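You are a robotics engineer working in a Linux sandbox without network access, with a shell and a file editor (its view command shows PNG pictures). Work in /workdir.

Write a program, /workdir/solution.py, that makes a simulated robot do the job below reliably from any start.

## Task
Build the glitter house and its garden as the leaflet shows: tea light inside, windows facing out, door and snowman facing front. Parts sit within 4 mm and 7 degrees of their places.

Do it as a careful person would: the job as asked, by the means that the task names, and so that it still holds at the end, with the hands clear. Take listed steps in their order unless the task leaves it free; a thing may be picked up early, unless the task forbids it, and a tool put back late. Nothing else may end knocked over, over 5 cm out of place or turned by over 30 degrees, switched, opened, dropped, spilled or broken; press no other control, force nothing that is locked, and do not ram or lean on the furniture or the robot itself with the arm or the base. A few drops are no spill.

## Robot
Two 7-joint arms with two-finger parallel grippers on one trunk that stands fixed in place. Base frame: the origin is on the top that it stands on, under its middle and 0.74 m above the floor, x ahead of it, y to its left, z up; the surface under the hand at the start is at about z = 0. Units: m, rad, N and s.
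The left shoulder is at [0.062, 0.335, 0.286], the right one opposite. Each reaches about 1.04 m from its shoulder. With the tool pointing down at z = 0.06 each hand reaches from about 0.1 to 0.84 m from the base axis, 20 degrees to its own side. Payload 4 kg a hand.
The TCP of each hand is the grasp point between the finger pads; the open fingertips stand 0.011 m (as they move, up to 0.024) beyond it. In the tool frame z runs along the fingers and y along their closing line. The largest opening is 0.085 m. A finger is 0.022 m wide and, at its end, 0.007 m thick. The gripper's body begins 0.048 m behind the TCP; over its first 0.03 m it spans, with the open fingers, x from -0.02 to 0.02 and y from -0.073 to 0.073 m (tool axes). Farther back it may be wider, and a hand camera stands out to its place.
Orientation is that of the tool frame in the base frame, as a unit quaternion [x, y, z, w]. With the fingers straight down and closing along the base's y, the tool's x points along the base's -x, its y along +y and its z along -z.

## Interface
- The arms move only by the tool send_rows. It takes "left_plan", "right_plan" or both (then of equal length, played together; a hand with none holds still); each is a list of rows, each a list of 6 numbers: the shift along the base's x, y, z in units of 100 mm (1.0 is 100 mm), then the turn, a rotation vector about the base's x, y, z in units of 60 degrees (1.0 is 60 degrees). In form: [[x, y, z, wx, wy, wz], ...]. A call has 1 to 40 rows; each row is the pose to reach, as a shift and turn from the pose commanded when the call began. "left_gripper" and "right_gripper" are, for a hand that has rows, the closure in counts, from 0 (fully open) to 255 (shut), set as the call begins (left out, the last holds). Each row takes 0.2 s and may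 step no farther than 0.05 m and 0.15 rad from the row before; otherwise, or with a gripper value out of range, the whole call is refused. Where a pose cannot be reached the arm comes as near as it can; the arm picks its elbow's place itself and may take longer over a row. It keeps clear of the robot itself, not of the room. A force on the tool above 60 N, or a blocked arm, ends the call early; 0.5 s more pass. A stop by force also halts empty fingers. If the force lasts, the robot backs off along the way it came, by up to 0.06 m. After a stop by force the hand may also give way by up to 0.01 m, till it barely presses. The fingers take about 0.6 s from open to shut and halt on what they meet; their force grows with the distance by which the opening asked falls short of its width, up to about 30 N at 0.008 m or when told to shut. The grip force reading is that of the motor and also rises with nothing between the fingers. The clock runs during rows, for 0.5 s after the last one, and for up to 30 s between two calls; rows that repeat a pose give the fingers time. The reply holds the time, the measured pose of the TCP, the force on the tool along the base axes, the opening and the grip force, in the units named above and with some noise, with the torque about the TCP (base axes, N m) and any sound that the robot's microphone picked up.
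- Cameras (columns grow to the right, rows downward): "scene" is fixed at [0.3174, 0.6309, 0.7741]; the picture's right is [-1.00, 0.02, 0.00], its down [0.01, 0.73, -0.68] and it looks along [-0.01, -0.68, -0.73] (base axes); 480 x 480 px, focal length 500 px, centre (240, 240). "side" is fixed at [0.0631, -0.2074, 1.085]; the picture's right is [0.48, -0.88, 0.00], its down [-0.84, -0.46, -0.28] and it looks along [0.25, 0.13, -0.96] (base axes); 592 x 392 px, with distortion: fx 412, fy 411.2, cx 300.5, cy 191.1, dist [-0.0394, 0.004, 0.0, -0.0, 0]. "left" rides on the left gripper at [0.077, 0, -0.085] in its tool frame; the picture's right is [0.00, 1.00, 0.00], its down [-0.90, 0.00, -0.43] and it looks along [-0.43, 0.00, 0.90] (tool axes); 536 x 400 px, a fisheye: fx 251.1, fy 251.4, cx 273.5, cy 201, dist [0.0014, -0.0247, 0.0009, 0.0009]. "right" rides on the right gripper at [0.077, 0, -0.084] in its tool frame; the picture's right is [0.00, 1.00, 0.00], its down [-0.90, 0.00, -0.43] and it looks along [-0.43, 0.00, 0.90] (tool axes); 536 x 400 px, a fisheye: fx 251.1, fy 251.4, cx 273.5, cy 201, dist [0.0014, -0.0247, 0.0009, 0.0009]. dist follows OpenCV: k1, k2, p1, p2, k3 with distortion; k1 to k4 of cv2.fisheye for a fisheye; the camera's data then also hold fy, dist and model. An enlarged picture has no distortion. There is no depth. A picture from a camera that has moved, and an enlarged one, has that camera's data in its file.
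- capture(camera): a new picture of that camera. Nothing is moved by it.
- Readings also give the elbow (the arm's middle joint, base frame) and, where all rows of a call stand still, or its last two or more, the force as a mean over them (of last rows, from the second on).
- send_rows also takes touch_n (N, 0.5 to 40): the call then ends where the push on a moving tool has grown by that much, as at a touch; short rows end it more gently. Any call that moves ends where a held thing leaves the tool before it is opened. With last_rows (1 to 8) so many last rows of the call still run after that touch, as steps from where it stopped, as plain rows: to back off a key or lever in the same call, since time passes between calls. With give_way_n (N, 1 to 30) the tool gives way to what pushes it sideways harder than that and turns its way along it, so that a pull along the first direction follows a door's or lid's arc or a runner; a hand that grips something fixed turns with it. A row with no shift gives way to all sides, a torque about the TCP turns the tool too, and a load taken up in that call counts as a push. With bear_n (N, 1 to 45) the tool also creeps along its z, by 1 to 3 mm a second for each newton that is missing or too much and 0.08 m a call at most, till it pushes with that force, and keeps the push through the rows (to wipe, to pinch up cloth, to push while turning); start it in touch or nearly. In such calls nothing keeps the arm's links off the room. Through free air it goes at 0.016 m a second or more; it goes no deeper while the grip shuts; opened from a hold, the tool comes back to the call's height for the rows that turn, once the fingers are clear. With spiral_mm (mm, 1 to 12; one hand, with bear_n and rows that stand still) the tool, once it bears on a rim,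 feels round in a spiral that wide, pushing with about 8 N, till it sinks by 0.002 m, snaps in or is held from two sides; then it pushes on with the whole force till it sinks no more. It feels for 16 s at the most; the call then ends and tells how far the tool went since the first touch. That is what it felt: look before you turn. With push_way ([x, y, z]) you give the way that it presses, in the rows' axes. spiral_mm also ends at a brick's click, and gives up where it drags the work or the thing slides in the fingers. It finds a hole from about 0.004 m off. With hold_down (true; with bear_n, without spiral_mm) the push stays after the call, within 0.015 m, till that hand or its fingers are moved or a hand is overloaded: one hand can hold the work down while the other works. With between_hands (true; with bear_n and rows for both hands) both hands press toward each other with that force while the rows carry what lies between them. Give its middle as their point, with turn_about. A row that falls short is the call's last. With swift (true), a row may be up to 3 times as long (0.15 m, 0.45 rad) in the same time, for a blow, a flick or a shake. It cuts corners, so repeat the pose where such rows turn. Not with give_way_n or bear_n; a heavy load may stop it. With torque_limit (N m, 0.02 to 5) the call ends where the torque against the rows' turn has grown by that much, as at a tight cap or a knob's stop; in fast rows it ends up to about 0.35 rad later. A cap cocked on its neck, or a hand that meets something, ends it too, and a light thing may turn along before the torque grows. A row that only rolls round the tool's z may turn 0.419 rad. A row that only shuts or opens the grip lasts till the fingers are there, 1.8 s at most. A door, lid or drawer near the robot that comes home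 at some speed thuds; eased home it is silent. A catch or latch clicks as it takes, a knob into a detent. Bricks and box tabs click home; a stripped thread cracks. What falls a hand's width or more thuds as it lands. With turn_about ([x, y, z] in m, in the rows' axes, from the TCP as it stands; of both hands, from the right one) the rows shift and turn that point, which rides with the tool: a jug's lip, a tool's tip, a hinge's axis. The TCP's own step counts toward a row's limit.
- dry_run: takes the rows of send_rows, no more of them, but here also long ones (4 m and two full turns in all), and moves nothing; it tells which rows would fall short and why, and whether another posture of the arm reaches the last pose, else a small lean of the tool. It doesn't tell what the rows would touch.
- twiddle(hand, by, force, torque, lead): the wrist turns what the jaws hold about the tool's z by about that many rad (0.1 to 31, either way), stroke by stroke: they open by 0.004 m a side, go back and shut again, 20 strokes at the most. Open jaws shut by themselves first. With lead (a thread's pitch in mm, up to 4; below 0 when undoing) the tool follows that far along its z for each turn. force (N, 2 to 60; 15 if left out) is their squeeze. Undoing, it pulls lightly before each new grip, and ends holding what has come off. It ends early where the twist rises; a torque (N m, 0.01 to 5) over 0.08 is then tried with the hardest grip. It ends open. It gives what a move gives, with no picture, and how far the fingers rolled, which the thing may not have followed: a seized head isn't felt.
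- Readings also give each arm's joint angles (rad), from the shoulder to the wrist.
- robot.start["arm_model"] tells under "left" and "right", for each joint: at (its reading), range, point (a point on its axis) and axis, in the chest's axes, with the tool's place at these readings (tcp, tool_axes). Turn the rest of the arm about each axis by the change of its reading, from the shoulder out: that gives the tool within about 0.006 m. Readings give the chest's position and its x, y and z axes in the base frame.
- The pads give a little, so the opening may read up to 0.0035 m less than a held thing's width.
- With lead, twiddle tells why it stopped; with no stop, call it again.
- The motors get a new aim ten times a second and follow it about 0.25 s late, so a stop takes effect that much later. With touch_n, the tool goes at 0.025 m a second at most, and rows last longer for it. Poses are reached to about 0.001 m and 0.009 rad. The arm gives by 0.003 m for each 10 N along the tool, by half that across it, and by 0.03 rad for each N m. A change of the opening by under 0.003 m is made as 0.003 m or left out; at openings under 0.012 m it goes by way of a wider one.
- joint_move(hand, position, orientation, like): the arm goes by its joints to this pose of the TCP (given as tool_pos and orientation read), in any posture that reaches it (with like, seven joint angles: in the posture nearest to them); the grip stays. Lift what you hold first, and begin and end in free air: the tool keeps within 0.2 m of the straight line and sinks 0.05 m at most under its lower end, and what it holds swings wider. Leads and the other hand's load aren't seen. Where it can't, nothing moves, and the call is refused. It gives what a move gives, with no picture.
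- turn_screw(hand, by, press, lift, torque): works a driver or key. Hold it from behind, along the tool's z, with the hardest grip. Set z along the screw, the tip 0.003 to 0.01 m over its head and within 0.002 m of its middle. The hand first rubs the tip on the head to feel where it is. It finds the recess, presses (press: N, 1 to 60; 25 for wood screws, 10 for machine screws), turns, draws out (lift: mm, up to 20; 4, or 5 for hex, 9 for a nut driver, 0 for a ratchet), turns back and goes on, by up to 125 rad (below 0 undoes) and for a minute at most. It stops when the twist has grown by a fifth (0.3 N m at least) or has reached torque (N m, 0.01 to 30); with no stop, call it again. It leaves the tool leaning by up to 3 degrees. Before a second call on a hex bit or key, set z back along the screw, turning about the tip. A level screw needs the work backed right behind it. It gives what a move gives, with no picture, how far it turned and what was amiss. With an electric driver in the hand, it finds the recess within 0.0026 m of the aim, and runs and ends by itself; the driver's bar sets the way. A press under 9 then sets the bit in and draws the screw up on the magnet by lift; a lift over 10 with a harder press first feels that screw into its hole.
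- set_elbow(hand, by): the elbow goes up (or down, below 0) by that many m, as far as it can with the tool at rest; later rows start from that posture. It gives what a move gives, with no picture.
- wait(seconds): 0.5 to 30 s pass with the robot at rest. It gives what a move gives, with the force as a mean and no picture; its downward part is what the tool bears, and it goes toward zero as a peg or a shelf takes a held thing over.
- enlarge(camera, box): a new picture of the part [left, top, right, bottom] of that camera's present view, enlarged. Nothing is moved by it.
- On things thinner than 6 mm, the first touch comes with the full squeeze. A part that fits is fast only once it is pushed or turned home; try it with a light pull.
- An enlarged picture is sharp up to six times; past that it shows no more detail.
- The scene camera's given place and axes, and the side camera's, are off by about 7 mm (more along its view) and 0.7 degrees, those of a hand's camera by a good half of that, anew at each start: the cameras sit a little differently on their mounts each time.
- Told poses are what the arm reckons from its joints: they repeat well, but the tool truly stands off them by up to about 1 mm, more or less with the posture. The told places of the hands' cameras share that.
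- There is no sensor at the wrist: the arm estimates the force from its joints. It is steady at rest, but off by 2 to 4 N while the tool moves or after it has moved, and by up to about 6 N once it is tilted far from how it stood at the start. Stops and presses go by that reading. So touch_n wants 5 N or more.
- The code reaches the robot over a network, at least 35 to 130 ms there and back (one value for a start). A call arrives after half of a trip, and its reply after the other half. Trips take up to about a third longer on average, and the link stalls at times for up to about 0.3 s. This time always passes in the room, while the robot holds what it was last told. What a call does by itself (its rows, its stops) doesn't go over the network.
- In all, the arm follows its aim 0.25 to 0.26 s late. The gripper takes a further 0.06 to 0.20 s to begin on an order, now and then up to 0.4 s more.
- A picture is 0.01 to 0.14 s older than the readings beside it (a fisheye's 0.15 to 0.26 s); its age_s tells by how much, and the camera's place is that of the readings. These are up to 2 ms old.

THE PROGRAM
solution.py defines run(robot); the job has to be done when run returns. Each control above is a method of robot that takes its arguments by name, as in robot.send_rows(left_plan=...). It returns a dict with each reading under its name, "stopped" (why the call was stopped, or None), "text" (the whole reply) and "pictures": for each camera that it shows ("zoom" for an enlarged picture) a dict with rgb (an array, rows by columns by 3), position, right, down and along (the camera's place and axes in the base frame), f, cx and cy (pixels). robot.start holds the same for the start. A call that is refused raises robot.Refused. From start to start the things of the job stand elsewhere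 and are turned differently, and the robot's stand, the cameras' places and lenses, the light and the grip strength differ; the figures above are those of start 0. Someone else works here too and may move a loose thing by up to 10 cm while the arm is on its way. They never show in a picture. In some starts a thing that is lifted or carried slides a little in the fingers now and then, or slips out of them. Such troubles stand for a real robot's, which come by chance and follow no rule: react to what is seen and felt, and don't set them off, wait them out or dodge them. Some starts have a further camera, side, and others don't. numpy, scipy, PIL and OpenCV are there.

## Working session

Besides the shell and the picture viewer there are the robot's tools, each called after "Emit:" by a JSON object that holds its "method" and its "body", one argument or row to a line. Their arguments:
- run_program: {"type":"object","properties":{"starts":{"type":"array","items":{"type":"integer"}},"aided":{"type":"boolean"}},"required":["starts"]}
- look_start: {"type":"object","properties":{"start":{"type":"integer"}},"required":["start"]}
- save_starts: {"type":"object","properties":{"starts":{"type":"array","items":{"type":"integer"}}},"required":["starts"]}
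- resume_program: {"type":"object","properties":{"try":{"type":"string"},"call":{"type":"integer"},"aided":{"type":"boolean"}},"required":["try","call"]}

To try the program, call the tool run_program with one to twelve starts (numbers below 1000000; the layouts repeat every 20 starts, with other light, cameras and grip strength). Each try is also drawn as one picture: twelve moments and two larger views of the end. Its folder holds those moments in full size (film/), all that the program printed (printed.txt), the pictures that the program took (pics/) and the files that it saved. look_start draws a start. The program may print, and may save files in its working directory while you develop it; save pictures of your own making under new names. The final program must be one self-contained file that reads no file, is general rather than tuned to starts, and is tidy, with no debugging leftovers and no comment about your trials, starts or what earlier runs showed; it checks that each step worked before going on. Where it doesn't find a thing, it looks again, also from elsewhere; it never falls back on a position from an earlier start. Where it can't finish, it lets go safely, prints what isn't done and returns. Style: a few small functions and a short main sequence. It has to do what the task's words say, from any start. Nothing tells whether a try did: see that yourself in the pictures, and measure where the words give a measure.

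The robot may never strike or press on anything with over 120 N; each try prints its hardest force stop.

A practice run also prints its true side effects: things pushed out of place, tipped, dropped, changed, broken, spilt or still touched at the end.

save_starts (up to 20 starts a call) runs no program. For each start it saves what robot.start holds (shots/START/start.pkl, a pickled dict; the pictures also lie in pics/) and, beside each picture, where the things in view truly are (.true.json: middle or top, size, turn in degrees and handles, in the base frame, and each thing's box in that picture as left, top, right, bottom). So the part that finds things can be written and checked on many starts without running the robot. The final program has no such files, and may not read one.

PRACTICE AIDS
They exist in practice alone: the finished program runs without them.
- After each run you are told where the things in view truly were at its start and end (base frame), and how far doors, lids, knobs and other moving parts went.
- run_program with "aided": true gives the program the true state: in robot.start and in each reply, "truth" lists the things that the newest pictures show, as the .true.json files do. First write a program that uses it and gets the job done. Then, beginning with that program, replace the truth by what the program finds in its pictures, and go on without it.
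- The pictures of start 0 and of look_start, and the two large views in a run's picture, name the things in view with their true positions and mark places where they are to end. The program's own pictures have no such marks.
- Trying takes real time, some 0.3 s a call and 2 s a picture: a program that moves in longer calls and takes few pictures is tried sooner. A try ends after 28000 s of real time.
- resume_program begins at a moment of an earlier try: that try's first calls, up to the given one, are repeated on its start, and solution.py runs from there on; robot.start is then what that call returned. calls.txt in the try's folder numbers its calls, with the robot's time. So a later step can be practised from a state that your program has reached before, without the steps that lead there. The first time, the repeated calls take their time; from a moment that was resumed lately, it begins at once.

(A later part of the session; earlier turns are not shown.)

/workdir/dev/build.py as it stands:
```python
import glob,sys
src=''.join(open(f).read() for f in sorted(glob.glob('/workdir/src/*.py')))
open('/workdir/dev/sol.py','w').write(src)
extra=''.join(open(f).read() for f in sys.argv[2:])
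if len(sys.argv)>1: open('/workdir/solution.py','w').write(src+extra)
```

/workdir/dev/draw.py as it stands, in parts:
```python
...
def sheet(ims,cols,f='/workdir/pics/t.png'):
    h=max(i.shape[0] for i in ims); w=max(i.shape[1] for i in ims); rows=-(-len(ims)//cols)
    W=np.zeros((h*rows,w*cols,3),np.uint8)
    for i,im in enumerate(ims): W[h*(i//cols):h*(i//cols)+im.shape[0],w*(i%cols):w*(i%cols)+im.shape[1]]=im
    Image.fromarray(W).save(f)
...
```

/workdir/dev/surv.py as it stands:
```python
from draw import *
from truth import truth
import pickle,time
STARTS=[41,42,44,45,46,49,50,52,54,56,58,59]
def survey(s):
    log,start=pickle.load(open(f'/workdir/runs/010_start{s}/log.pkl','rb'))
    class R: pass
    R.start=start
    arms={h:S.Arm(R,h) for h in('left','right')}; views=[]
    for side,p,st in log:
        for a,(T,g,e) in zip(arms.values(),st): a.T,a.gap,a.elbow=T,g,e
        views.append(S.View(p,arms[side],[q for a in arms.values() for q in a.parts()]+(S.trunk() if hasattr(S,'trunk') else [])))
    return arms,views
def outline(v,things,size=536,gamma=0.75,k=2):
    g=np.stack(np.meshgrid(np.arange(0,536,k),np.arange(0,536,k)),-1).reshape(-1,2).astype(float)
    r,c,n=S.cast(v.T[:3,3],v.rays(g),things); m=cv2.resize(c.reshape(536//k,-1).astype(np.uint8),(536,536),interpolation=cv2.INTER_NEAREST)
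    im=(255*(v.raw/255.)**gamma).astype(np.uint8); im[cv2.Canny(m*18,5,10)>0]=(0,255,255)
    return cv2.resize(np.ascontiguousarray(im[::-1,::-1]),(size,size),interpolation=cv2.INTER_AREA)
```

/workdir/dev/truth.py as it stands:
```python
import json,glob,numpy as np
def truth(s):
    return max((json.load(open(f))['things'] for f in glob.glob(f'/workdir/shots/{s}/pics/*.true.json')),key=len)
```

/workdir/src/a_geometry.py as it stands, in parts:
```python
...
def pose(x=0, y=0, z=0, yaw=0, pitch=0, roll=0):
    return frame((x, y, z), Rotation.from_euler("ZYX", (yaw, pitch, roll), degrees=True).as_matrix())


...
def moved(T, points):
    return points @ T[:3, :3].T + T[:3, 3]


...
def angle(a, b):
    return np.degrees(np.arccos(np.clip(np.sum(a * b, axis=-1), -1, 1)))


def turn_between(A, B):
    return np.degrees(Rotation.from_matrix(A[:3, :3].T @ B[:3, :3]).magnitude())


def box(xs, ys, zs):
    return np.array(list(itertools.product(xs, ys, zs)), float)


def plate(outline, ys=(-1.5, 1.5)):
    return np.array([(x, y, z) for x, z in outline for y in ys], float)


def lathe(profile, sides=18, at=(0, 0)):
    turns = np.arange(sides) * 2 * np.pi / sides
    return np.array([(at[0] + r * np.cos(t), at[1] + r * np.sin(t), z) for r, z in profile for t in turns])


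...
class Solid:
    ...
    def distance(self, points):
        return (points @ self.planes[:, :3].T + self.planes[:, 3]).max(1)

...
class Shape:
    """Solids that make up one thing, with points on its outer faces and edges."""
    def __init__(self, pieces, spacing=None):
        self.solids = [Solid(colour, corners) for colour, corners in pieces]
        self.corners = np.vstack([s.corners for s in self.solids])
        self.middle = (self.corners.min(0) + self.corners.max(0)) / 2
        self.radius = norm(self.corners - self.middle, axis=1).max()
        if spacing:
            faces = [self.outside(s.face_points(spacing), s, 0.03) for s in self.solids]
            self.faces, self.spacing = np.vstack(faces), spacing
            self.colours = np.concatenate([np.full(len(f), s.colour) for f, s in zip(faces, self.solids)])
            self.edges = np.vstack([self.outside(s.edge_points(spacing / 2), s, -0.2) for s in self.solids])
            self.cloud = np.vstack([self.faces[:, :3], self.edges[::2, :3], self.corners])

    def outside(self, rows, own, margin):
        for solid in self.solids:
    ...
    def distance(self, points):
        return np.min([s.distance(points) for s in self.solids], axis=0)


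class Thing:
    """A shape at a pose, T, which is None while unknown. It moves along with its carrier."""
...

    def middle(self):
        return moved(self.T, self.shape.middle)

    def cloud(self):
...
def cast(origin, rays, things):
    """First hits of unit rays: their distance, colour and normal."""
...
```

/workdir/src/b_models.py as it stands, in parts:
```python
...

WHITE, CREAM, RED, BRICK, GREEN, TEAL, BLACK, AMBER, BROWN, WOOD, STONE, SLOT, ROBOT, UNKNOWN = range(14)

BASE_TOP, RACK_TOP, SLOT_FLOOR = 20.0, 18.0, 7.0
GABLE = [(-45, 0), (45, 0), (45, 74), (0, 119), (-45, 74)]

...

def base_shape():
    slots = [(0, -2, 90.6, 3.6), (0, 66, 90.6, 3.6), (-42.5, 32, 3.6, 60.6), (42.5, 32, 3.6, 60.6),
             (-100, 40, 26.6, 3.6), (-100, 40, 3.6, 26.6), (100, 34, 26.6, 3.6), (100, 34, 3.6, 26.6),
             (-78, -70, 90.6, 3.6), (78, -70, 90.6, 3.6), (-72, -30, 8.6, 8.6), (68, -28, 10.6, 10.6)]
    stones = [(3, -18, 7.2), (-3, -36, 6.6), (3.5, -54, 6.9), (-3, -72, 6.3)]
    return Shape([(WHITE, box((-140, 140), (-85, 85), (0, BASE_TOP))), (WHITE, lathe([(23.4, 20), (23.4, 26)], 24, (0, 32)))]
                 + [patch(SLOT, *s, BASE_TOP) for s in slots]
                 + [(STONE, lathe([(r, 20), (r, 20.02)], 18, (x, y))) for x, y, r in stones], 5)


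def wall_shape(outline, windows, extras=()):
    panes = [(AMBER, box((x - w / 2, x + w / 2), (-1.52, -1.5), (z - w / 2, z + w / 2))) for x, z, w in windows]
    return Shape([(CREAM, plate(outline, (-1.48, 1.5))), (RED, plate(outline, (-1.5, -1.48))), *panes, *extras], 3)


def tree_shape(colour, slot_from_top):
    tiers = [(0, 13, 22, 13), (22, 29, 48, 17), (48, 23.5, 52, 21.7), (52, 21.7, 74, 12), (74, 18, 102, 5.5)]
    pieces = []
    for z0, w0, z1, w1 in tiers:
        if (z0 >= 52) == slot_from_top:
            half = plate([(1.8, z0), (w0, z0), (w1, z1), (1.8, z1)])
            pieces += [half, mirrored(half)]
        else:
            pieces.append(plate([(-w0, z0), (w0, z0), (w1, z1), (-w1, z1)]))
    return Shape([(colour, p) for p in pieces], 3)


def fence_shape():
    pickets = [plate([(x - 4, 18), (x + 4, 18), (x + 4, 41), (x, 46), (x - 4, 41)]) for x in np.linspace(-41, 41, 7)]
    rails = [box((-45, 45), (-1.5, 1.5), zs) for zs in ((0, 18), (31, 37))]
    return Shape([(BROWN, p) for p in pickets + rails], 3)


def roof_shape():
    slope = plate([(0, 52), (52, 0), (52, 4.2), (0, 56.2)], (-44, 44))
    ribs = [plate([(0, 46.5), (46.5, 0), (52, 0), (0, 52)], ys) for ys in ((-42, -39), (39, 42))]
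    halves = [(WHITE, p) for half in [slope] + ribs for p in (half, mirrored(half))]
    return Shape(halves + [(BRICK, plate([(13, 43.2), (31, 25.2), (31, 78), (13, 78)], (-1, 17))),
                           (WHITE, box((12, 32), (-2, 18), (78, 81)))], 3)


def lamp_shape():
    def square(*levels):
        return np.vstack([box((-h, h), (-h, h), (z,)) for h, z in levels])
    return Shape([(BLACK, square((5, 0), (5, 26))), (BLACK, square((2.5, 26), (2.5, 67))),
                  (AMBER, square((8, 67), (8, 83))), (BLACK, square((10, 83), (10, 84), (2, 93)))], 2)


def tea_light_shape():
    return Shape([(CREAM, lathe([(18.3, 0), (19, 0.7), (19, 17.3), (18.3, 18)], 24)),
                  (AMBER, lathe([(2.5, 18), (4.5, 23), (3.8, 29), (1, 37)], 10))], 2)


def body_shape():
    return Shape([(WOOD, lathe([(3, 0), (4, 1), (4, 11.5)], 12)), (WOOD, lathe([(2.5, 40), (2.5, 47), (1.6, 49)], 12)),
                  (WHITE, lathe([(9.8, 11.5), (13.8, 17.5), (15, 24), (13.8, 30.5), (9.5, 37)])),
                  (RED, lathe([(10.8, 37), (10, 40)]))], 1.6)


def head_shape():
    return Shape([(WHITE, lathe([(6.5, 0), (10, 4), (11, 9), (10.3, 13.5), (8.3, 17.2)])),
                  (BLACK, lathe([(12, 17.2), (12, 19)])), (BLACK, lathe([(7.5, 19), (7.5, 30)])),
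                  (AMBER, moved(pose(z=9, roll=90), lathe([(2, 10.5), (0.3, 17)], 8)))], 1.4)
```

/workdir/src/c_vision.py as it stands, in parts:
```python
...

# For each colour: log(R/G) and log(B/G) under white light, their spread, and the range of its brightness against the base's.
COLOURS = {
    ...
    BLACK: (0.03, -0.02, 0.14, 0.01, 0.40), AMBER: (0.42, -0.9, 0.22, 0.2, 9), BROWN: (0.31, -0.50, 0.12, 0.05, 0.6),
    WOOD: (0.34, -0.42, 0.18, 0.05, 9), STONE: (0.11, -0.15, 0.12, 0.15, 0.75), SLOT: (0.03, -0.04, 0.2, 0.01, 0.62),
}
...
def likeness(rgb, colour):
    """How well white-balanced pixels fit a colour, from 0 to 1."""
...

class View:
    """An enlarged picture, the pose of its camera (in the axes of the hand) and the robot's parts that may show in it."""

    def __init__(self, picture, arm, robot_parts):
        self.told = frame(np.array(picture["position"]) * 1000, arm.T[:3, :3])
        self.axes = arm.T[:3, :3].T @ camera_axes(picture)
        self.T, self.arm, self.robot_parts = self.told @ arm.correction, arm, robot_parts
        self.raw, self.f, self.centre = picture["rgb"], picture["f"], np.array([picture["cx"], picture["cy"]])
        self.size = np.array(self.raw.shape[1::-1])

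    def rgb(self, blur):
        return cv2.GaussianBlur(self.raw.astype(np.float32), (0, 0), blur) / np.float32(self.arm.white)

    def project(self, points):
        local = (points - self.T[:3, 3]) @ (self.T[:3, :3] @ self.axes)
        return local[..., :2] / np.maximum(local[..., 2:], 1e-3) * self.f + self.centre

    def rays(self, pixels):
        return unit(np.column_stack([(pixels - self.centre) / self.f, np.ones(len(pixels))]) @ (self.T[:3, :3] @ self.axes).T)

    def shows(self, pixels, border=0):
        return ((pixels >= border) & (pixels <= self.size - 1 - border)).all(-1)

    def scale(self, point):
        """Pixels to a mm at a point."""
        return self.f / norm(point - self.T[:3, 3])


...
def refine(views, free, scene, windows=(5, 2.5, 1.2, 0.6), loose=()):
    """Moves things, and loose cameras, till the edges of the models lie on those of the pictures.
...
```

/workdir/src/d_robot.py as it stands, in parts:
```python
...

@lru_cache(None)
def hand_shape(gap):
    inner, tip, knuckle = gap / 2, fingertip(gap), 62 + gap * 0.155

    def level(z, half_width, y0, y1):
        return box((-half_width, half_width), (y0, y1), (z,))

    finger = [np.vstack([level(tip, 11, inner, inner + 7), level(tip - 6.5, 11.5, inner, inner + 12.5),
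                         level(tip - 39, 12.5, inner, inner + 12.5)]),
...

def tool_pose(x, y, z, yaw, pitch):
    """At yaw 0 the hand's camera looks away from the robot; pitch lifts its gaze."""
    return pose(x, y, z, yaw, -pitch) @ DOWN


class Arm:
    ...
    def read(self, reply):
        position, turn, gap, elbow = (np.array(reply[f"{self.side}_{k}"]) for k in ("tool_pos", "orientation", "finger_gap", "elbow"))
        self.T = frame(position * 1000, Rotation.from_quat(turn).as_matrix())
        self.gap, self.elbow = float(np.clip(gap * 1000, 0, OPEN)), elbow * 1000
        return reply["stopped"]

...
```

View /workdir/pics/t.png

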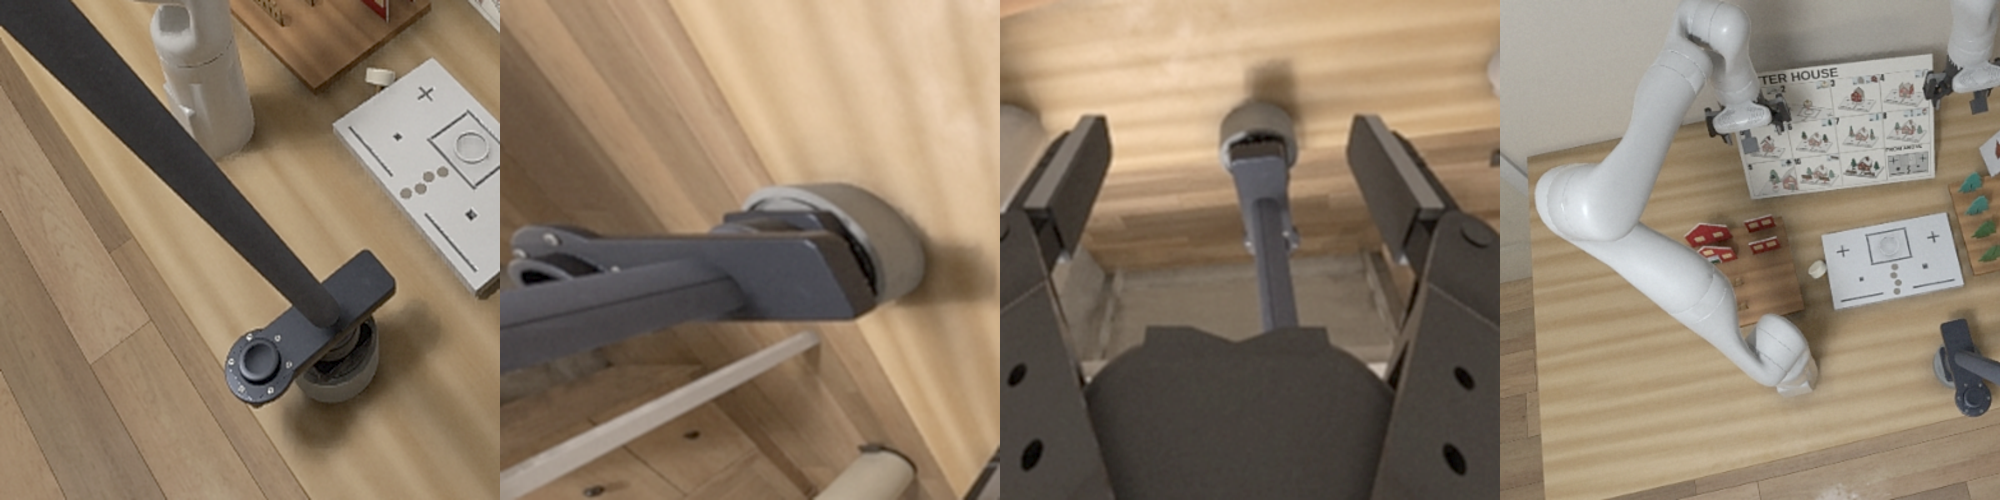

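```bash
cd /workdir
python3 - <<'E'
p='src/b_models.py'; s=open(p).read()
a=s.index('def wall_shape'); b=s.index('def tree_shape')
s=s[:a]+'''def painted(colour, xs, zs, layer):
    return colour, box(xs, (-1.5 - 0.02 * layer, -1.48 - 0.02 * layer), zs)


def wall_shape(outline, windows, extras=()):
    panes = [painted(colour, (x - 9 + rim, x + 9 - rim), (z - 11 + rim, z + 11 - rim), 1 + rim / 2)
             for x, z in windows for colour, rim in ((CREAM, 0), (AMBER, 2))]
    return Shape([(CREAM, plate(outline, (-1.48, 1.5))), (RED, plate(outline, (-1.5, -1.48))), *panes, *extras], 3)


def door_wall_shape():
    return wall_shape(GABLE, [(-29.5, 42), (29.5, 42), (0, 86)], [
        painted(CREAM, (-12, 12), (13, 55), 1), painted(GREEN, (-10, 10), (15, 53), 2), (WHITE, box((-15, 15), (-9.5, -1.5), (57, 60)))])


'''+s[b:]
s=s.replace('''def base_shape():
''','''def rack_shape(width, depth):
    return Shape([(RACK, box((-width / 2, width / 2), (-depth / 2, depth / 2), (0, RACK_TOP)))], 5)


def leaflet_shape():
    return Shape([(CREAM, np.array([(x, y, z) for x in (-212, 212) for y, z in ((0, 0), (148, 257), (200, 0))]))], 10)


def tray_shape():
    return Shape([(CREAM, box((-145, 145), (-107, 107), (0, 72))), (RED, box((-70, 70), (-50, 50), (72, 90)))], 10)


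def base_shape():
''')
s=s.replace('WOOD, STONE, SLOT, ROBOT, UNKNOWN = range(14)','WOOD, RACK, STONE, SLOT, ROBOT, UNKNOWN = range(15)')
open(p,'w').write(s)
p='src/c_vision.py'; s=open(p).read()
s=s.replace('WOOD: (0.34, -0.42, 0.18, 0.05, 9),','WOOD: (0.27, -0.42, 0.14, 0.05, 9), RACK: (0.42, -0.42, 0.14, 0.05, 9),')
open(p,'w').write(s)
p='src/d_robot.py'; s=open(p).read()
s=s.replace('''def tool_pose(''','''@lru_cache(None)
def trunk():
    columns = [lathe([(48, 0), (48, 200), (55, 290), (40, 345)], 16, (60, y)) for y in (-331, 331)]
    mast = [lathe([(45, 0), (45, 90)], 12), box((-130, 60), (-28, 28), (90, 135)), box((-130, 25), (-22, 22), (135, 700))]
    return [Thing("trunk", Shape([(ROBOT, p)], 10), np.eye(4)) for p in columns + mast]


def tool_pose(''')
open(p,'w').write(s)
E
cat > dev/kit_truth.py <<'E'
from surv import *
SH={'snowy base':S.base_shape(),'battery tea light':S.tea_light_shape(),'door wall':S.door_wall_shape(),'back wall':S.wall_shape(S.GABLE,[(-20,45),(20,45)]),
'side wall':S.wall_shape([(-30,0),(30,0),(30,72),(-30,72)],[(-14,45),(14,45)]),'house roof':S.roof_shape(),'green tree half':S.tree_shape(S.GREEN,True),'teal tree half':S.tree_shape(S.TEAL,False),
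'picket fence':S.fence_shape(),'snowman body':S.body_shape(),'snowman head':S.head_shape(),'street lamp':S.lamp_shape()}
RL,RR=S.rack_shape(220,222),S.rack_shape(215,213)
def true_things(s):
    out=[]
    for t in truth(s%20):
        sh=SH[t['name']]; mid=sh.middle.copy()
        if 'head' in t['name']: mid[:2]=0
        T=S.pose(*np.array(t['centre'])*1000,t['yaw'])
        th=S.Thing(t['name'],sh,T@S.pose(*-mid)); th.tilt=t['tilt']; th.centre=T[:3,3]; out.append(th)
        if t['name']=='door wall': T=T@S.pose(51,-35); T[2,3]=0; r=S.Thing('left rack',RL,T); r.tilt=0; out.append(r)
        if t['name']=='street lamp': T=T@S.pose(-87.5,74.5); T[2,3]=0; r=S.Thing('right rack',RR,T); r.tilt=0; out.append(r)
    return out
def calibrate(arms,views,things):
    base=things[0]
    for a in arms.values():
        vs=[v for v in views if v.arm is a]; px=[]
        g=np.stack(np.meshgrid(np.arange(0,536,6),np.arange(0,536,6)),-1).reshape(-1,2)
        for v in vs:
            r,c,n=S.cast(v.T[:3,3],v.rays(g*1.0),[base]+v.robot_parts); k=(c==S.WHITE)&(n[:,2]>0.9); px.append(v.raw[g[k,1],g[k,0]])
        a.white=np.median(np.vstack(px),axis=0)
        S.refine(vs,[(base,(.3,.3,0,0,0,.3))],[t for t in things if t.tilt==0],(12,8,4,2,1),loose=[(vs,(6,6,8,.5,.5,.5))])
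E
cat > dev/t1.py <<'E'
from kit_truth import *
names='WHITE CREAM RED BRICK GREEN TEAL BLACK AMBER BROWN WOOD RACK STONE SLOT'.split()
data={}
for s in STARTS:
    arms,views=survey(s); things=true_things(s); calibrate(arms,views,things); print(s,[a.white for a in arms.values()],end=' ')
    table=S.Thing('table',S.Shape([(S.WOOD,S.box((120,420),(-500,600),(-5,0)))]),np.eye(4)); table.tilt=0
    ok=[t for t in things if t.tilt==0]+[table]
    blobs=[S.Thing('x',S.Shape([(S.ROBOT,S.box(*[(c-t.shape.radius,c+t.shape.radius) for c in t.centre]))]),np.eye(4)) for t in things if t.tilt]
    g=np.stack(np.meshgrid(np.arange(0,536,2),np.arange(0,536,2)),-1).reshape(-1,2)
    for v in views:
        rays=v.rays(g*1.0); r,c,n=S.cast(v.T[:3,3],rays,ok+blobs+v.robot_parts); rgb=v.rgb(0.8)[g[:,1],g[:,0]]
        m=c.reshape(268,268).astype(np.uint8); inner=(cv2.erode(m,np.ones((3,3)))==cv2.dilate(m,np.ones((3,3)))).ravel()
        hit=v.T[:3,3]+rays*np.minimum(r,2000)[:,None]
        for t in ok:
            k=np.flatnonzero(inner&(c<S.ROBOT)&(S.norm(hit-t.middle(),axis=1)<t.shape.radius+1))[::1 if t.shape.radius<100 else 20]
            k=k[t.shape.distance(S.moved(S.inv(t.T),hit[k]))<0.1] if len(k) else k
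            for col in set(c[k]): data.setdefault((names[col],t.name),[]).append(rgb[k[c[k]==col]])
pickle.dump(data,open('/workdir/pics/col.pkl','wb')); print()
for k in sorted(data):
    x=np.vstack(data[k]); L=np.log(x+0.03); q=lambda a:np.round(np.percentile(a,[5,50,95]),2)
    if len(x)>60: print(k,len(x),'u',q(L[:,0]-L[:,1]),'v',q(L[:,2]-L[:,1]),'L',q(x.mean(1)),'like %.2f'%S.likeness(x,names.index(k[0])).mean())
E
python3 dev/build.py; time python3 dev/t1.py
```

```text
41 [array([176., 173., 170.]), array([154., 155., 157.])] 42 [array([178., 168., 165.]), array([206., 199., 194.])] 44 [array([187., 164., 153.]), array([200., 203., 210.])] 45 [array([142., 138., 138.]), array([168., 168., 170.])] 46 [array([166., 156., 151.]), array([165., 163., 164.])] 49 [array([154., 150., 150.]), array([164., 166., 172.])] 50 [array([155., 166., 177.]), array([164., 166., 171.])] 52 [array([185., 186., 190.]), array([192., 185., 186.])] 54 [array([176., 180., 185.]), array([199., 196., 198.])] 56 [array([150., 150., 152.]), array([181., 183., 191.])] 58 [array([177., 186., 191.]), array([187., 192., 197.])] 59 [array([142., 145., 147.]), array([167., 168., 172.])] 
('AMBER', 'back wall') 104 u [0.16 0.2  0.24] v [-0.74 -0.49 -0.32] L [0.38 0.47 0.64] like 0.07
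('AMBER', 'battery tea light') 506 u [0.22 0.35 0.4 ] v [-0.84 -0.69 -0.37] L [0.38 0.47 0.68] like 0.54
('AMBER', 'door wall') 62 u [0.18 0.23 0.31] v [-0.64 -0.56 -0.31] L [0.57 0.61 0.69] like 0.02
('AMBER', 'side wall') 232 u [0.16 0.19 0.25] v [-0.71 -0.49 -0.34] L [0.33 0.48 0.67] like 0.04
('AMBER', 'street lamp') 338 u [0.24 0.26 0.3 ] v [-0.86 -0.78 -0.63] L [0.37 0.54 0.59] like 0.66
('BLACK', 'snowman head') 1961 u [-0.01  0.04  0.17] v [-0.17 -0.02  0.03] L [0.06 0.19 0.4 ] like 0.86
('BLACK', 'street lamp') 4051 u [0.02 0.08 0.24] v [-0.26 -0.06  0.  ] L [0.09 0.15 0.27] like 0.74
('BRICK', 'house roof') 134 u [0.44 0.51 0.55] v [-0.25 -0.2  -0.15] L [0.17 0.25 0.35] like 0.26
('BROWN', 'picket fence') 8729 u [0.25 0.39 0.54] v [-0.66 -0.53 -0.33] L [0.15 0.25 0.48] like 0.52
('CREAM', 'back wall') 3140 u [0.07 0.14 0.16] v [-0.22 -0.2  -0.09] L [0.44 0.58 0.84] like 0.81
('CREAM', 'battery tea light') 18094 u [0.03 0.05 0.18] v [-0.25 -0.11 -0.08] L [0.4  0.89 1.16] like 0.87
('CREAM', 'door wall') 9444 u [0.07 0.26 0.39] v [-0.24 -0.19 -0.1 ] L [0.27 0.47 0.82] like 0.24
('CREAM', 'side wall') 5500 u [0.06 0.17 0.31] v [-0.22 -0.18 -0.08] L [0.28 0.47 0.86] like 0.53
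('GREEN', 'green tree half') 26722 u [-0.54 -0.23  0.04] v [-0.75 -0.61 -0.44] L [0.11 0.17 0.29] like 0.50
('RACK', 'left rack') 33495 u [0.26 0.34 0.49] v [-0.55 -0.38 -0.24] L [0.14 0.4  0.63] like 0.67
('RACK', 'right rack') 26709 u [0.24 0.31 0.36] v [-0.51 -0.4  -0.23] L [0.18 0.43 0.56] like 0.61
('RED', 'back wall') 7414 u [0.82 1.21 1.35] v [-0.18 -0.1  -0.04] L [0.17 0.26 0.32] like 0.92
('RED', 'door wall') 2174 u [0.65 1.06 1.16] v [-0.2  -0.15 -0.1 ] L [0.29 0.32 0.4 ] like 0.82
('RED', 'side wall') 3070 u [0.65 1.18 1.38] v [-0.22 -0.13 -0.05] L [0.13 0.23 0.38] like 0.86
('RED', 'snowman body') 1083 u [0.61 1.05 1.24] v [-0.12  0.01  0.06] L [0.17 0.31 0.43] like 0.84
('SLOT', 'snowy base') 235 u [-0.02  0.    0.05] v [-0.04  0.01  0.03] L [0.11 0.29 0.54] like 0.98
('STONE', 'snowy base') 400 u [0.06 0.07 0.08] v [-0.12 -0.1  -0.09] L [0.54 0.59 0.66] like 0.96
('TEAL', 'teal tree half') 16505 u [-0.69 -0.4  -0.13] v [-0.27 -0.18 -0.12] L [0.21 0.34 0.46] like 0.63
('WHITE', 'door wall') 1782 u [0.03 0.04 0.09] v [-0.01  0.01  0.03] L [0.48 0.67 0.83] like 0.94
('WHITE', 'house roof') 7383 u [0.   0.01 0.06] v [-0.08 -0.01  0.  ] L [0.54 0.86 1.04] like 0.98
('WHITE', 'snowman body') 1952 u [0.04 0.08 0.13] v [-0.19 -0.12 -0.06] L [0.39 0.56 0.91] like 0.63
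('WHITE', 'snowman head') 63 u [0.02 0.07 0.14] v [-0.22 -0.1  -0.06] L [0.29 0.53 0.8 ] like 0.64
('WHITE', 'snowy base') 60826 u [-0.01 -0.    0.01] v [-0.02  0.    0.01] L [0.76 1.01 1.23] like 0.97
('WOOD', 'table') 115065 u [0.14 0.19 0.24] v [-0.39 -0.3  -0.21] L [0.3  0.64 0.85] like 0.54
real	0m22.573s
user	0m35.687s
sys	0m0.971s
```

```bash
cd /workdir; python3 - <<'E'
p='src/c_vision.py'; s=open(p).read()
a=s.index('# For each colour'); b=s.index('class View')
s=s[:a]+'''# For each colour: log(R/G) and log(B/G) under white light, their spreads, and the range of its brightness against the base's.
COLOURS = np.float32([
    (0.04, -0.05, 0.09, 0.12, 0.36, 9),     # white
    (0.10, -0.12, 0.14, 0.12, 0.30, 9),     # cream
    (1.10, -0.08, 0.47, 0.22, 0.05, 9),     # red
    (0.55, -0.20, 0.17, 0.13, 0.05, 0.6),   # brick
    (-0.27, -0.58, 0.36, 0.25, 0.03, 9),    # green
    (-0.42, -0.18, 0.32, 0.16, 0.03, 9),    # teal
    (0.07, -0.06, 0.16, 0.18, 0.01, 0.34),  # black
    (0.27, -0.70, 0.16, 0.25, 0.30, 9),     # amber
    (0.39, -0.55, 0.17, 0.17, 0.05, 0.42),  # brown
    (0.24, -0.36, 0.12, 0.16, 0.15, 9),     # wood
    (0.34, -0.40, 0.12, 0.17, 0.05, 9),     # rack
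    (0.07, -0.10, 0.07, 0.07, 0.30, 0.72),  # stone
    (0.01, 0.00, 0.12, 0.13, 0.01, 0.60),   # slot
    (0.07, -0.06, 0.16, 0.20, 0.01, 9),     # robot
    (0.20, -0.32, 0.09, 0.13, 0.05, 9),     # unknown, mostly the table
])


def likeness(rgb, colour):
    """How well white-balanced pixels fit a colour, from 0 to 1."""
    u, v, u_spread, v_spread, darkest, brightest = np.moveaxis(COLOURS[colour], -1, 0)
    r, g, b = np.moveaxis(np.log(rgb + 0.03), -1, 0)
    light = np.log(rgb.mean(-1) + 1e-3)
    beyond = np.maximum(0, np.maximum(np.log(darkest) - light, light - np.log(brightest)))
    return np.exp(-0.5 * (((r - g - u) / u_spread) ** 2 + ((b - g - v) / v_spread) ** 2) ** 2 - 0.5 * (beyond / 0.15) ** 2)


'''+s[b:]
s+='''

class Evidence:
    """Tells how much better a thing at some pose would explain the colours in the views than the rest of the scene does."""

    def __init__(self, thing, views, scene):
        members = [thing] + [t for t in scene if t.rides_on(thing)]
        self.others = [t for t in scene if t not in members]
        places = [np.eye(4) if t is thing else t.pose_on(thing) for t in members]
        rows = np.vstack([np.column_stack([moved(T, t.shape.faces[:, :3]), t.shape.faces[:, 3:] @ T[:3, :3].T, t.shape.colours,
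                                           np.full(len(t.shape.faces), t.shape.spacing ** 2)]) for t, T in zip(members, places)])
        often = np.sqrt(np.bincount(rows[:, 6].astype(int), rows[:, 7]))[rows[:, 6].astype(int)] / rows[:, 7]
        rows = rows[np.random.default_rng(0).choice(len(rows), 1000, p=1 / often / np.sum(1 / often))]
        self.points, self.normals = rows[:, :3].astype(np.float32), rows[:, 3:6].astype(np.float32)
        self.palette, self.colours = np.unique(rows[:, 6].astype(int), return_inverse=True)
        self.maps = [(view, *self.study(view)) for view in views]

    def study(self, view):
        width, height = view.size // 4
        pixels = np.mgrid[:height, :width][::-1].reshape(2, -1).T * 4 + 1.5
        reach, colour, _ = cast(view.T[:3, 3], view.rays(pixels), self.others + view.robot_parts)
        colour = cv2.resize(colour.reshape(height, width).astype(np.uint8), None, fx=2, fy=2, interpolation=cv2.INTER_NEAREST)
        rgb = cv2.resize(view.rgb(0.3), colour.shape[::-1], interpolation=cv2.INTER_AREA)
        known = np.maximum(*(likeness(rgb, spread(colour, np.ones((3, 3)))) for spread in (cv2.erode, cv2.dilate)))
        own = np.array([likeness(rgb, c) for c in self.palette])
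        return reach.reshape(height, width), own - np.maximum(known, 0.5 * (1 - own))

    def weigh(self, poses, count=1000):
        """For each pose: the evidence summed over the views, and the most that it could be."""
        R, origin = poses[:, :3, :3].astype(np.float32), poses[:, None, :3, 3].astype(np.float32)
        points, normals = self.points[:count] @ R.transpose(0, 2, 1) + origin, self.normals[:count] @ R.transpose(0, 2, 1)
        total, most = np.zeros((2, len(poses)))
        for view, reach, gain in self.maps:
            pixels = view.project(points)
            n, m = np.nonzero(view.shows(pixels, 1))
            (u, v), to_eye = (pixels[n, m].T / 2 + 0.25).astype(int), view.T[:3, 3] - points[n, m]
            distance = norm(to_eye, axis=1)
            area = np.maximum(0, np.sum(normals[n, m] * to_eye, axis=1) / distance) * (distance < reach[v // 2, u // 2] + 2) / count
            total += np.bincount(n, area * gain[self.colours[m], v, u], len(poses))
            most += np.bincount(n, area, len(poses))
        return total, most

    def agreement(self, T):
        total, most = self.weigh(T[None])
        return total[0] / (most[0] + 0.03)


def set_down(shape, rotations, places, scene):
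    """Poses that put the shape's middle over the places, resting on the table or on a board."""
    poses = np.tile(np.eye(4), (len(places), 1, 1))
    poses[:, :3, :3], poses[:, :2, 3] = rotations, places - (rotations @ shape.middle)[:, :2]
    points = shape.outline @ rotations.transpose(0, 2, 1) + poses[:, None, :3, 3]
    floor = np.zeros(points.shape[:2])
    for board in (t for t in scene if t.name in BOARDS):
        size = board.shape.solids[0].corners.max(0)
        floor[(np.abs(moved(inv(board.T), points)[..., :2]) < size[:2] - 3).all(-1)] = size[2]
    poses[:, 2, 3] = (floor - points[..., 2]).max(1)
    return poses


def search(thing, evidence, low, high):
    """The poses that fit the evidence best, with the thing's middle between the corners low and high."""
    rng, shape, standing = np.random.default_rng(0), thing.shape, thing.rests is None
    below = [] if standing else evidence.others

    def attitudes(n):
        yaws = -90 + rng.uniform(-1, 1, n) * thing.yaw_range
        tilts = np.zeros((n, 2)) if standing else np.array(thing.rests)[rng.integers(len(thing.rests), size=n)]
        return Rotation.from_euler("ZXZ", np.column_stack([yaws, tilts[:, 0], tilts[:, 1] + rng.uniform(-180, 180, n) * thing.round]), True).as_matrix()

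    places = rng.uniform(low, high, (int(np.clip(np.prod(np.subtract(high, low)) / shape.radius ** 2 * 40, 6000, 24000)), 2))
    poses = set_down(shape, attitudes(len(places)), places, below)
    scores = evidence.weigh(poses, 30)[0]
    for parents, children, step, count in ((250, 10, 1, 60), (80, 25, 0.7, 100), (40, 30, 0.5, 150), (24, 30, 0.35, 200),
                                           (16, 30, 0.2, 300), (12, 30, 0.12, 400), (12, 30, 0.06, 400)):
        poses = np.repeat(poses[np.argsort(-scores)[:parents]], children, axis=0)
        vary = (np.arange(len(poses)) % children > 0)[:, None] * step
        turns = rng.normal(size=(len(poses), 3)) * vary * (8 * (not standing), 8 * (not standing), min(thing.yaw_range / 4, 25))
        rotations = Rotation.from_rotvec(turns, degrees=True).as_matrix() @ poses[:, :3, :3]
        anew = rng.random(len(poses)) < vary[:, 0] - 0.4
        rotations[anew] = attitudes(anew.sum())
        places = (poses[:, :2, :3] @ shape.middle + poses[:, :2, 3]) + rng.normal(size=(len(poses), 2)) * vary * (4 + shape.radius / 8)
        poses = set_down(shape, rotations, np.clip(places, low, high), below)
        scores = evidence.weigh(poses, count)[0]
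        best = scores.reshape(-1, children).argmax(1) + np.arange(0, len(poses), children)
        poses, scores = poses[best], scores[best]
    return poses[np.argsort(-scores)]
'''
open(p,'w').write(s)
p='src/a_geometry.py'; s=open(p).read()
s=s.replace('''            self.cloud = np.vstack([self.faces[:, :3], self.edges[::2, :3], self.corners])
''','''            self.cloud = np.vstack([self.faces[:, :3], self.edges[::2, :3], self.corners])
            self.outline = self.corners[ConvexHull(self.corners).vertices]
''')
s=s.replace('''    def middle(self):
        return moved(self.T, self.shape.middle)
''','''    def rides_on(self, other):
        return self.carrier is other or isinstance(self.carrier, Thing) and self.carrier.rides_on(other)

    def pose_on(self, other):
        return self.local if self.carrier is other else self.carrier.pose_on(other) @ self.local

    def middle(self):
        return moved(self.T, self.shape.middle)
''')
open(p,'w').write(s)
p='src/b_models.py'; s=open(p).read()
s=s.replace("(WHITE, lathe([(9.8, 11.5)","(CREAM, lathe([(9.8, 11.5)").replace("Shape([(WHITE, lathe([(6.5, 0)","Shape([(CREAM, lathe([(6.5, 0)")
s=s.replace('GABLE = [','BOARDS = ("base", "wall rack", "tree rack")\nGABLE = [')
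open(p,'w').write(s)
E
cat > dev/t1.py <<'E'
from kit_truth import *
def mk(n,sh,rests=None,yr=180,rnd=False):
    t=S.Thing(n,sh); t.rests=rests; t.yaw_range=yr; t.round=rnd; return t
LF,TR=S.leaflet_shape(),S.tray_shape()
for s in map(int,sys.argv[1:]):
    arms,views=survey(s); tt=true_things(s); tn={t.name:t for t in tt}
    for a in arms.values():
        px=np.vstack([v.raw[::4,::4].reshape(-1,3) for v in views if v.arm is a]).astype(float)
        px=px[px.min(1)>np.percentile(px.min(1),90)]; b=px[:,2]/px[:,0]; a.white=np.median(px[b>np.median(b)],axis=0)
    w0=[a.white for a in arms.values()]
    things=[mk('leaflet',LF,None,30),mk('base',SH['snowy base'],None,40),mk('wall rack',RL,None,30),mk('tree rack',RR,None,30),mk('tray',TR),
      mk('roof',SH['house roof'],[(0,0),(11,0)],180,True),mk('tea',SH['battery tea light'],[(0,0),(90,0),(133,0)]),mk('body',SH['snowman body'],[(0,0),(90,0)]),mk('head',SH['snowman head'],[(0,0),(85,0)],180,True)]
    tr={'base':'snowy base','wall rack':'left rack','tree rack':'right rack','roof':'house roof','tea':'battery tea light','body':'snowman body','head':'snowman head'}
    scene=[]; out=f'{s} '; t0=time.time()
    for t in things:
        if 'rack' in t.name:
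            r=tn[tr[t.name]]; t.T=np.eye(4)
            scene+=[S.Thing(p.name,p.shape,S.inv(r.T)@p.T,t) for p in tt if any(w in p.name for w in (('wall','fence') if 'wall' in t.name else ('tree','lamp'))) and 'rack' not in p.name]
        ev=S.Evidence(t,views,scene); t.T=S.search(t,ev,(0,-850 if t.name=='tray' else -620),(620,620))[0]; scene.append(t)
        if t.name=='base':
            for a in arms.values():
                vs=[v for v in views if v.arm is a]; S.refine(vs,[(t,(20,20,0,0,0,5))],scene,(12,8,4,2,1),loose=[(vs,(6,6,8,.5,.5,.5))])
        out+=f'| {t.name} {ev.agreement(t.T):.2f} '
        if t.name in tr:
            q=tn[tr[t.name]]; out+=f'd{S.norm(t.middle()-q.middle()):.0f} '+(f'a{S.turn_between(t.T,q.T):.0f} ' if t.name in('base','wall rack','tree rack','roof') else f't{S.angle(t.T[:3,2],S.UP):.0f}/{q.tilt} ')
        else: out+=str(vec(t.T)[[0,1,5]].round())
    print(out,round(time.time()-t0))
sheet([outline(v,scene+v.robot_parts,470) for v in views],4)
E
python3 dev/build.py; export OMP_NUM_THREADS=1 OPENBLAS_NUM_THREADS=1; (python3 dev/t1.py 41 42 44 45 46 49 > /tmp/a.txt 2>&1 &) ; python3 dev/t1.py 50 52 54 56 59 58; sleep 5; cat /tmp/a.txt
```

```text
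50 | leaflet 0.58 [492. -12. -88.]| base 0.86 d0 a0 | wall rack 0.45 d2 a1 | tree rack 0.38 d1 a0 | tray 0.18 [ 348. -603.  162.]| roof 0.79 d6 a6 | tea 0.54 d1 t91/91 | body 0.46 d1 t3/0 | head 0.49 d3 t94/85  15
52 | leaflet 0.65 [ 494.   -8. -101.]| base 0.87 d1 a0 | wall rack 0.30 d38 a30 | tree rack 0.33 d1 a0 | tray 0.17 [ 349. -600.  164.]| roof 0.84 d2 a2 | tea 0.57 d2 t4/0 | body 0.45 d1 t7/0 | head 0.36 d4 t12/0  15
54 | leaflet 0.57 [444. -61. -97.]| base 0.87 d2 a0 | wall rack 0.37 d4 a2 | tree rack 0.44 d3 a0 | tray 0.15 [ 301. -678.  -36.]| roof 0.74 d4 a6 | tea 0.65 d2 t6/0 | body 0.34 d714 t97/0 | head 0.38 d519 t86/0  15
56 | leaflet 0.69 [401. 124. -91.]| base 0.87 d1 a0 | wall rack 0.10 d579 a3 | tree rack -0.02 d596 a1 | tray 0.22 [ 259. -514.  160.]| roof 0.69 d1 a12 | tea 0.28 d423 t133/0 | body 0.36 d2 t8/0 | head 0.49 d7 t6/0  15
59 | leaflet 0.66 [401. -11. -95.]| base 0.87 d0 a0 | wall rack 0.17 d34 a12 | tree rack 0.34 d1 a1 | tray 0.22 [ 259. -606.  135.]| roof 0.76 d2 a12 | tea 0.51 d1 t4/0 | body 0.39 d1 t8/0 | head 0.36 d2 t83/0  15
58 | leaflet 0.58 [436. 104. -91.]| base 0.89 d0 a0 | wall rack 0.25 d591 a2 | tree rack -0.02 d588 a16 | tray 0.22 [ 301. -518.  164.]| roof 0.65 d8 a5 | tea 0.53 d2 t133/131 | body 0.43 d2 t2/0 | head 0.50 d3 t9/0  15
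41 | leaflet 0.62 [454. -37. -83.]| base 0.89 d0 a0 | wall rack 0.41 d1 a0 | tree rack 0.39 d0 a0 | tray 0.24 [ 237. -663. -160.]| roof 0.77 d6 a7 | tea 0.65 d1 t2/0 | body 0.40 d1 t11/0 | head 0.55 d6 t107/82  16
42 | leaflet 0.31 [ 474.   78. -119.]| base 0.85 d1 a0 | wall rack 0.34 d19 a10 | tree rack 0.35 d1 a1 | tray 0.22 [ 332. -578. -117.]| roof 0.68 d3 a11 | tea 0.58 d1 t0/0 | body 0.40 d441 t84/0 | head 0.55 d5 t90/82  15
44 | leaflet 0.28 [ 477.   80. -117.]| base 0.85 d1 a0 | wall rack 0.34 d43 a32 | tree rack 0.33 d1 a0 | tray 0.15 [ 350. -602.  163.]| roof 0.76 d5 a16 | tea 0.53 d3 t6/0 | body 0.45 d1 t4/0 | head 0.82 d434 t16/82  15
45 | leaflet 0.35 [ 480.  104. -120.]| base 0.85 d1 a0 | wall rack 0.30 d41 a33 | tree rack 0.39 d1 a0 | tray 0.16 [ 348. -603.  162.]| roof 0.68 d4 a11 | tea 0.62 d1 t4/0 | body 0.36 d431 t82/90 | head 0.80 d423 t4/0  15
46 | leaflet 0.51 [481.  14. -84.]| base 0.87 d2 a0 | wall rack 0.34 d39 a27 | tree rack 0.36 d1 a1 | tray 0.23 [ 349. -614.  153.]| roof 0.72 d6 a8 | tea 0.55 d2 t2/0 | body 0.31 d2 t13/0 | head 0.46 d5 t6/0  15
49 | leaflet 0.57 [495. -82. -98.]| base 0.88 d1 a0 | wall rack 0.44 d1 a1 | tree rack 0.46 d1 a0 | tray 0.19 [ 324. -694.   12.]| roof 0.81 d3 a10 | tea 0.62 d1 t3/0 | body 0.45 d2 t10/0 | head 0.52 d2 t6/0  15
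```

```bash
cd /workdir; sed -i 's|q=tn\[tr\[t.name\]\]; out+=|q=tn[tr[t.name]]; out+=(str(np.round(ev.weigh(np.array([t.T,q.T])),2).tolist()) if S.norm(t.middle()-q.middle())>10 else "")+|' dev/t1.py; export OMP_NUM_THREADS=1 OPENBLAS_NUM_THREADS=1; (python3 dev/t1.py 52 56  > /tmp/a.txt 2>&1 &) ; python3 dev/t1.py 54 44 45; sleep 5; cat /tmp/a.txt
```

```text
54 | leaflet 0.57 [444. -61. -97.]| base 0.87 d2 a0 | wall rack 0.37 d4 a2 | tree rack 0.44 d3 a0 | tray 0.15 [ 301. -678.  -36.]| roof 0.74 d4 a6 | tea 0.65 d2 t6/0 | body 0.34 [[0.12, 0.0], [0.32, 0.0]]d714 t97/0 | head 0.38 [[0.19, -0.01], [0.48, 0.55]]d519 t86/0  16
44 | leaflet 0.28 [ 477.   80. -117.]| base 0.85 d1 a0 | wall rack 0.34 [[0.42, 0.48], [1.19, 1.15]]d43 a32 | tree rack 0.33 d1 a0 | tray 0.15 [ 350. -602.  163.]| roof 0.76 d5 a16 | tea 0.53 d3 t6/0 | body 0.45 d1 t4/0 | head 0.82 [[0.24, -0.14], [0.26, 1.11]]d434 t16/82  16
45 | leaflet 0.35 [ 480.  104. -120.]| base 0.85 d1 a0 | wall rack 0.30 [[0.36, 0.52], [1.15, 1.15]]d41 a33 | tree rack 0.39 d1 a0 | tray 0.16 [ 348. -603.  162.]| roof 0.68 d4 a11 | tea 0.62 d1 t4/0 | body 0.36 [[0.24, -0.07], [0.64, 0.72]]d431 t82/90 | head 0.80 [[0.23, 0.24], [0.26, 1.26]]d423 t4/0  16
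52 | leaflet 0.65 [ 494.   -8. -101.]| base 0.87 d1 a0 | wall rack 0.30 [[0.38, 0.53], [1.23, 1.18]]d38 a30 | tree rack 0.33 d1 a0 | tray 0.17 [ 349. -600.  164.]| roof 0.84 d2 a2 | tea 0.57 d2 t4/0 | body 0.45 d1 t7/0 | head 0.36 d4 t12/0  17
56 | leaflet 0.69 [401. 124. -91.]| base 0.87 d1 a0 | wall rack 0.10 [[0.16, 0.11], [1.62, 1.12]]d579 a3 | tree rack -0.02 [[-0.02, 0.09], [1.03, 1.21]]d596 a1 | tray 0.22 [ 259. -514.  160.]| roof 0.69 d1 a12 | tea 0.28 [[0.41, 0.26], [1.43, 1.0]]d423 t133/0 | body 0.36 d2 t8/0 | head 0.49 d7 t6/0  17
```

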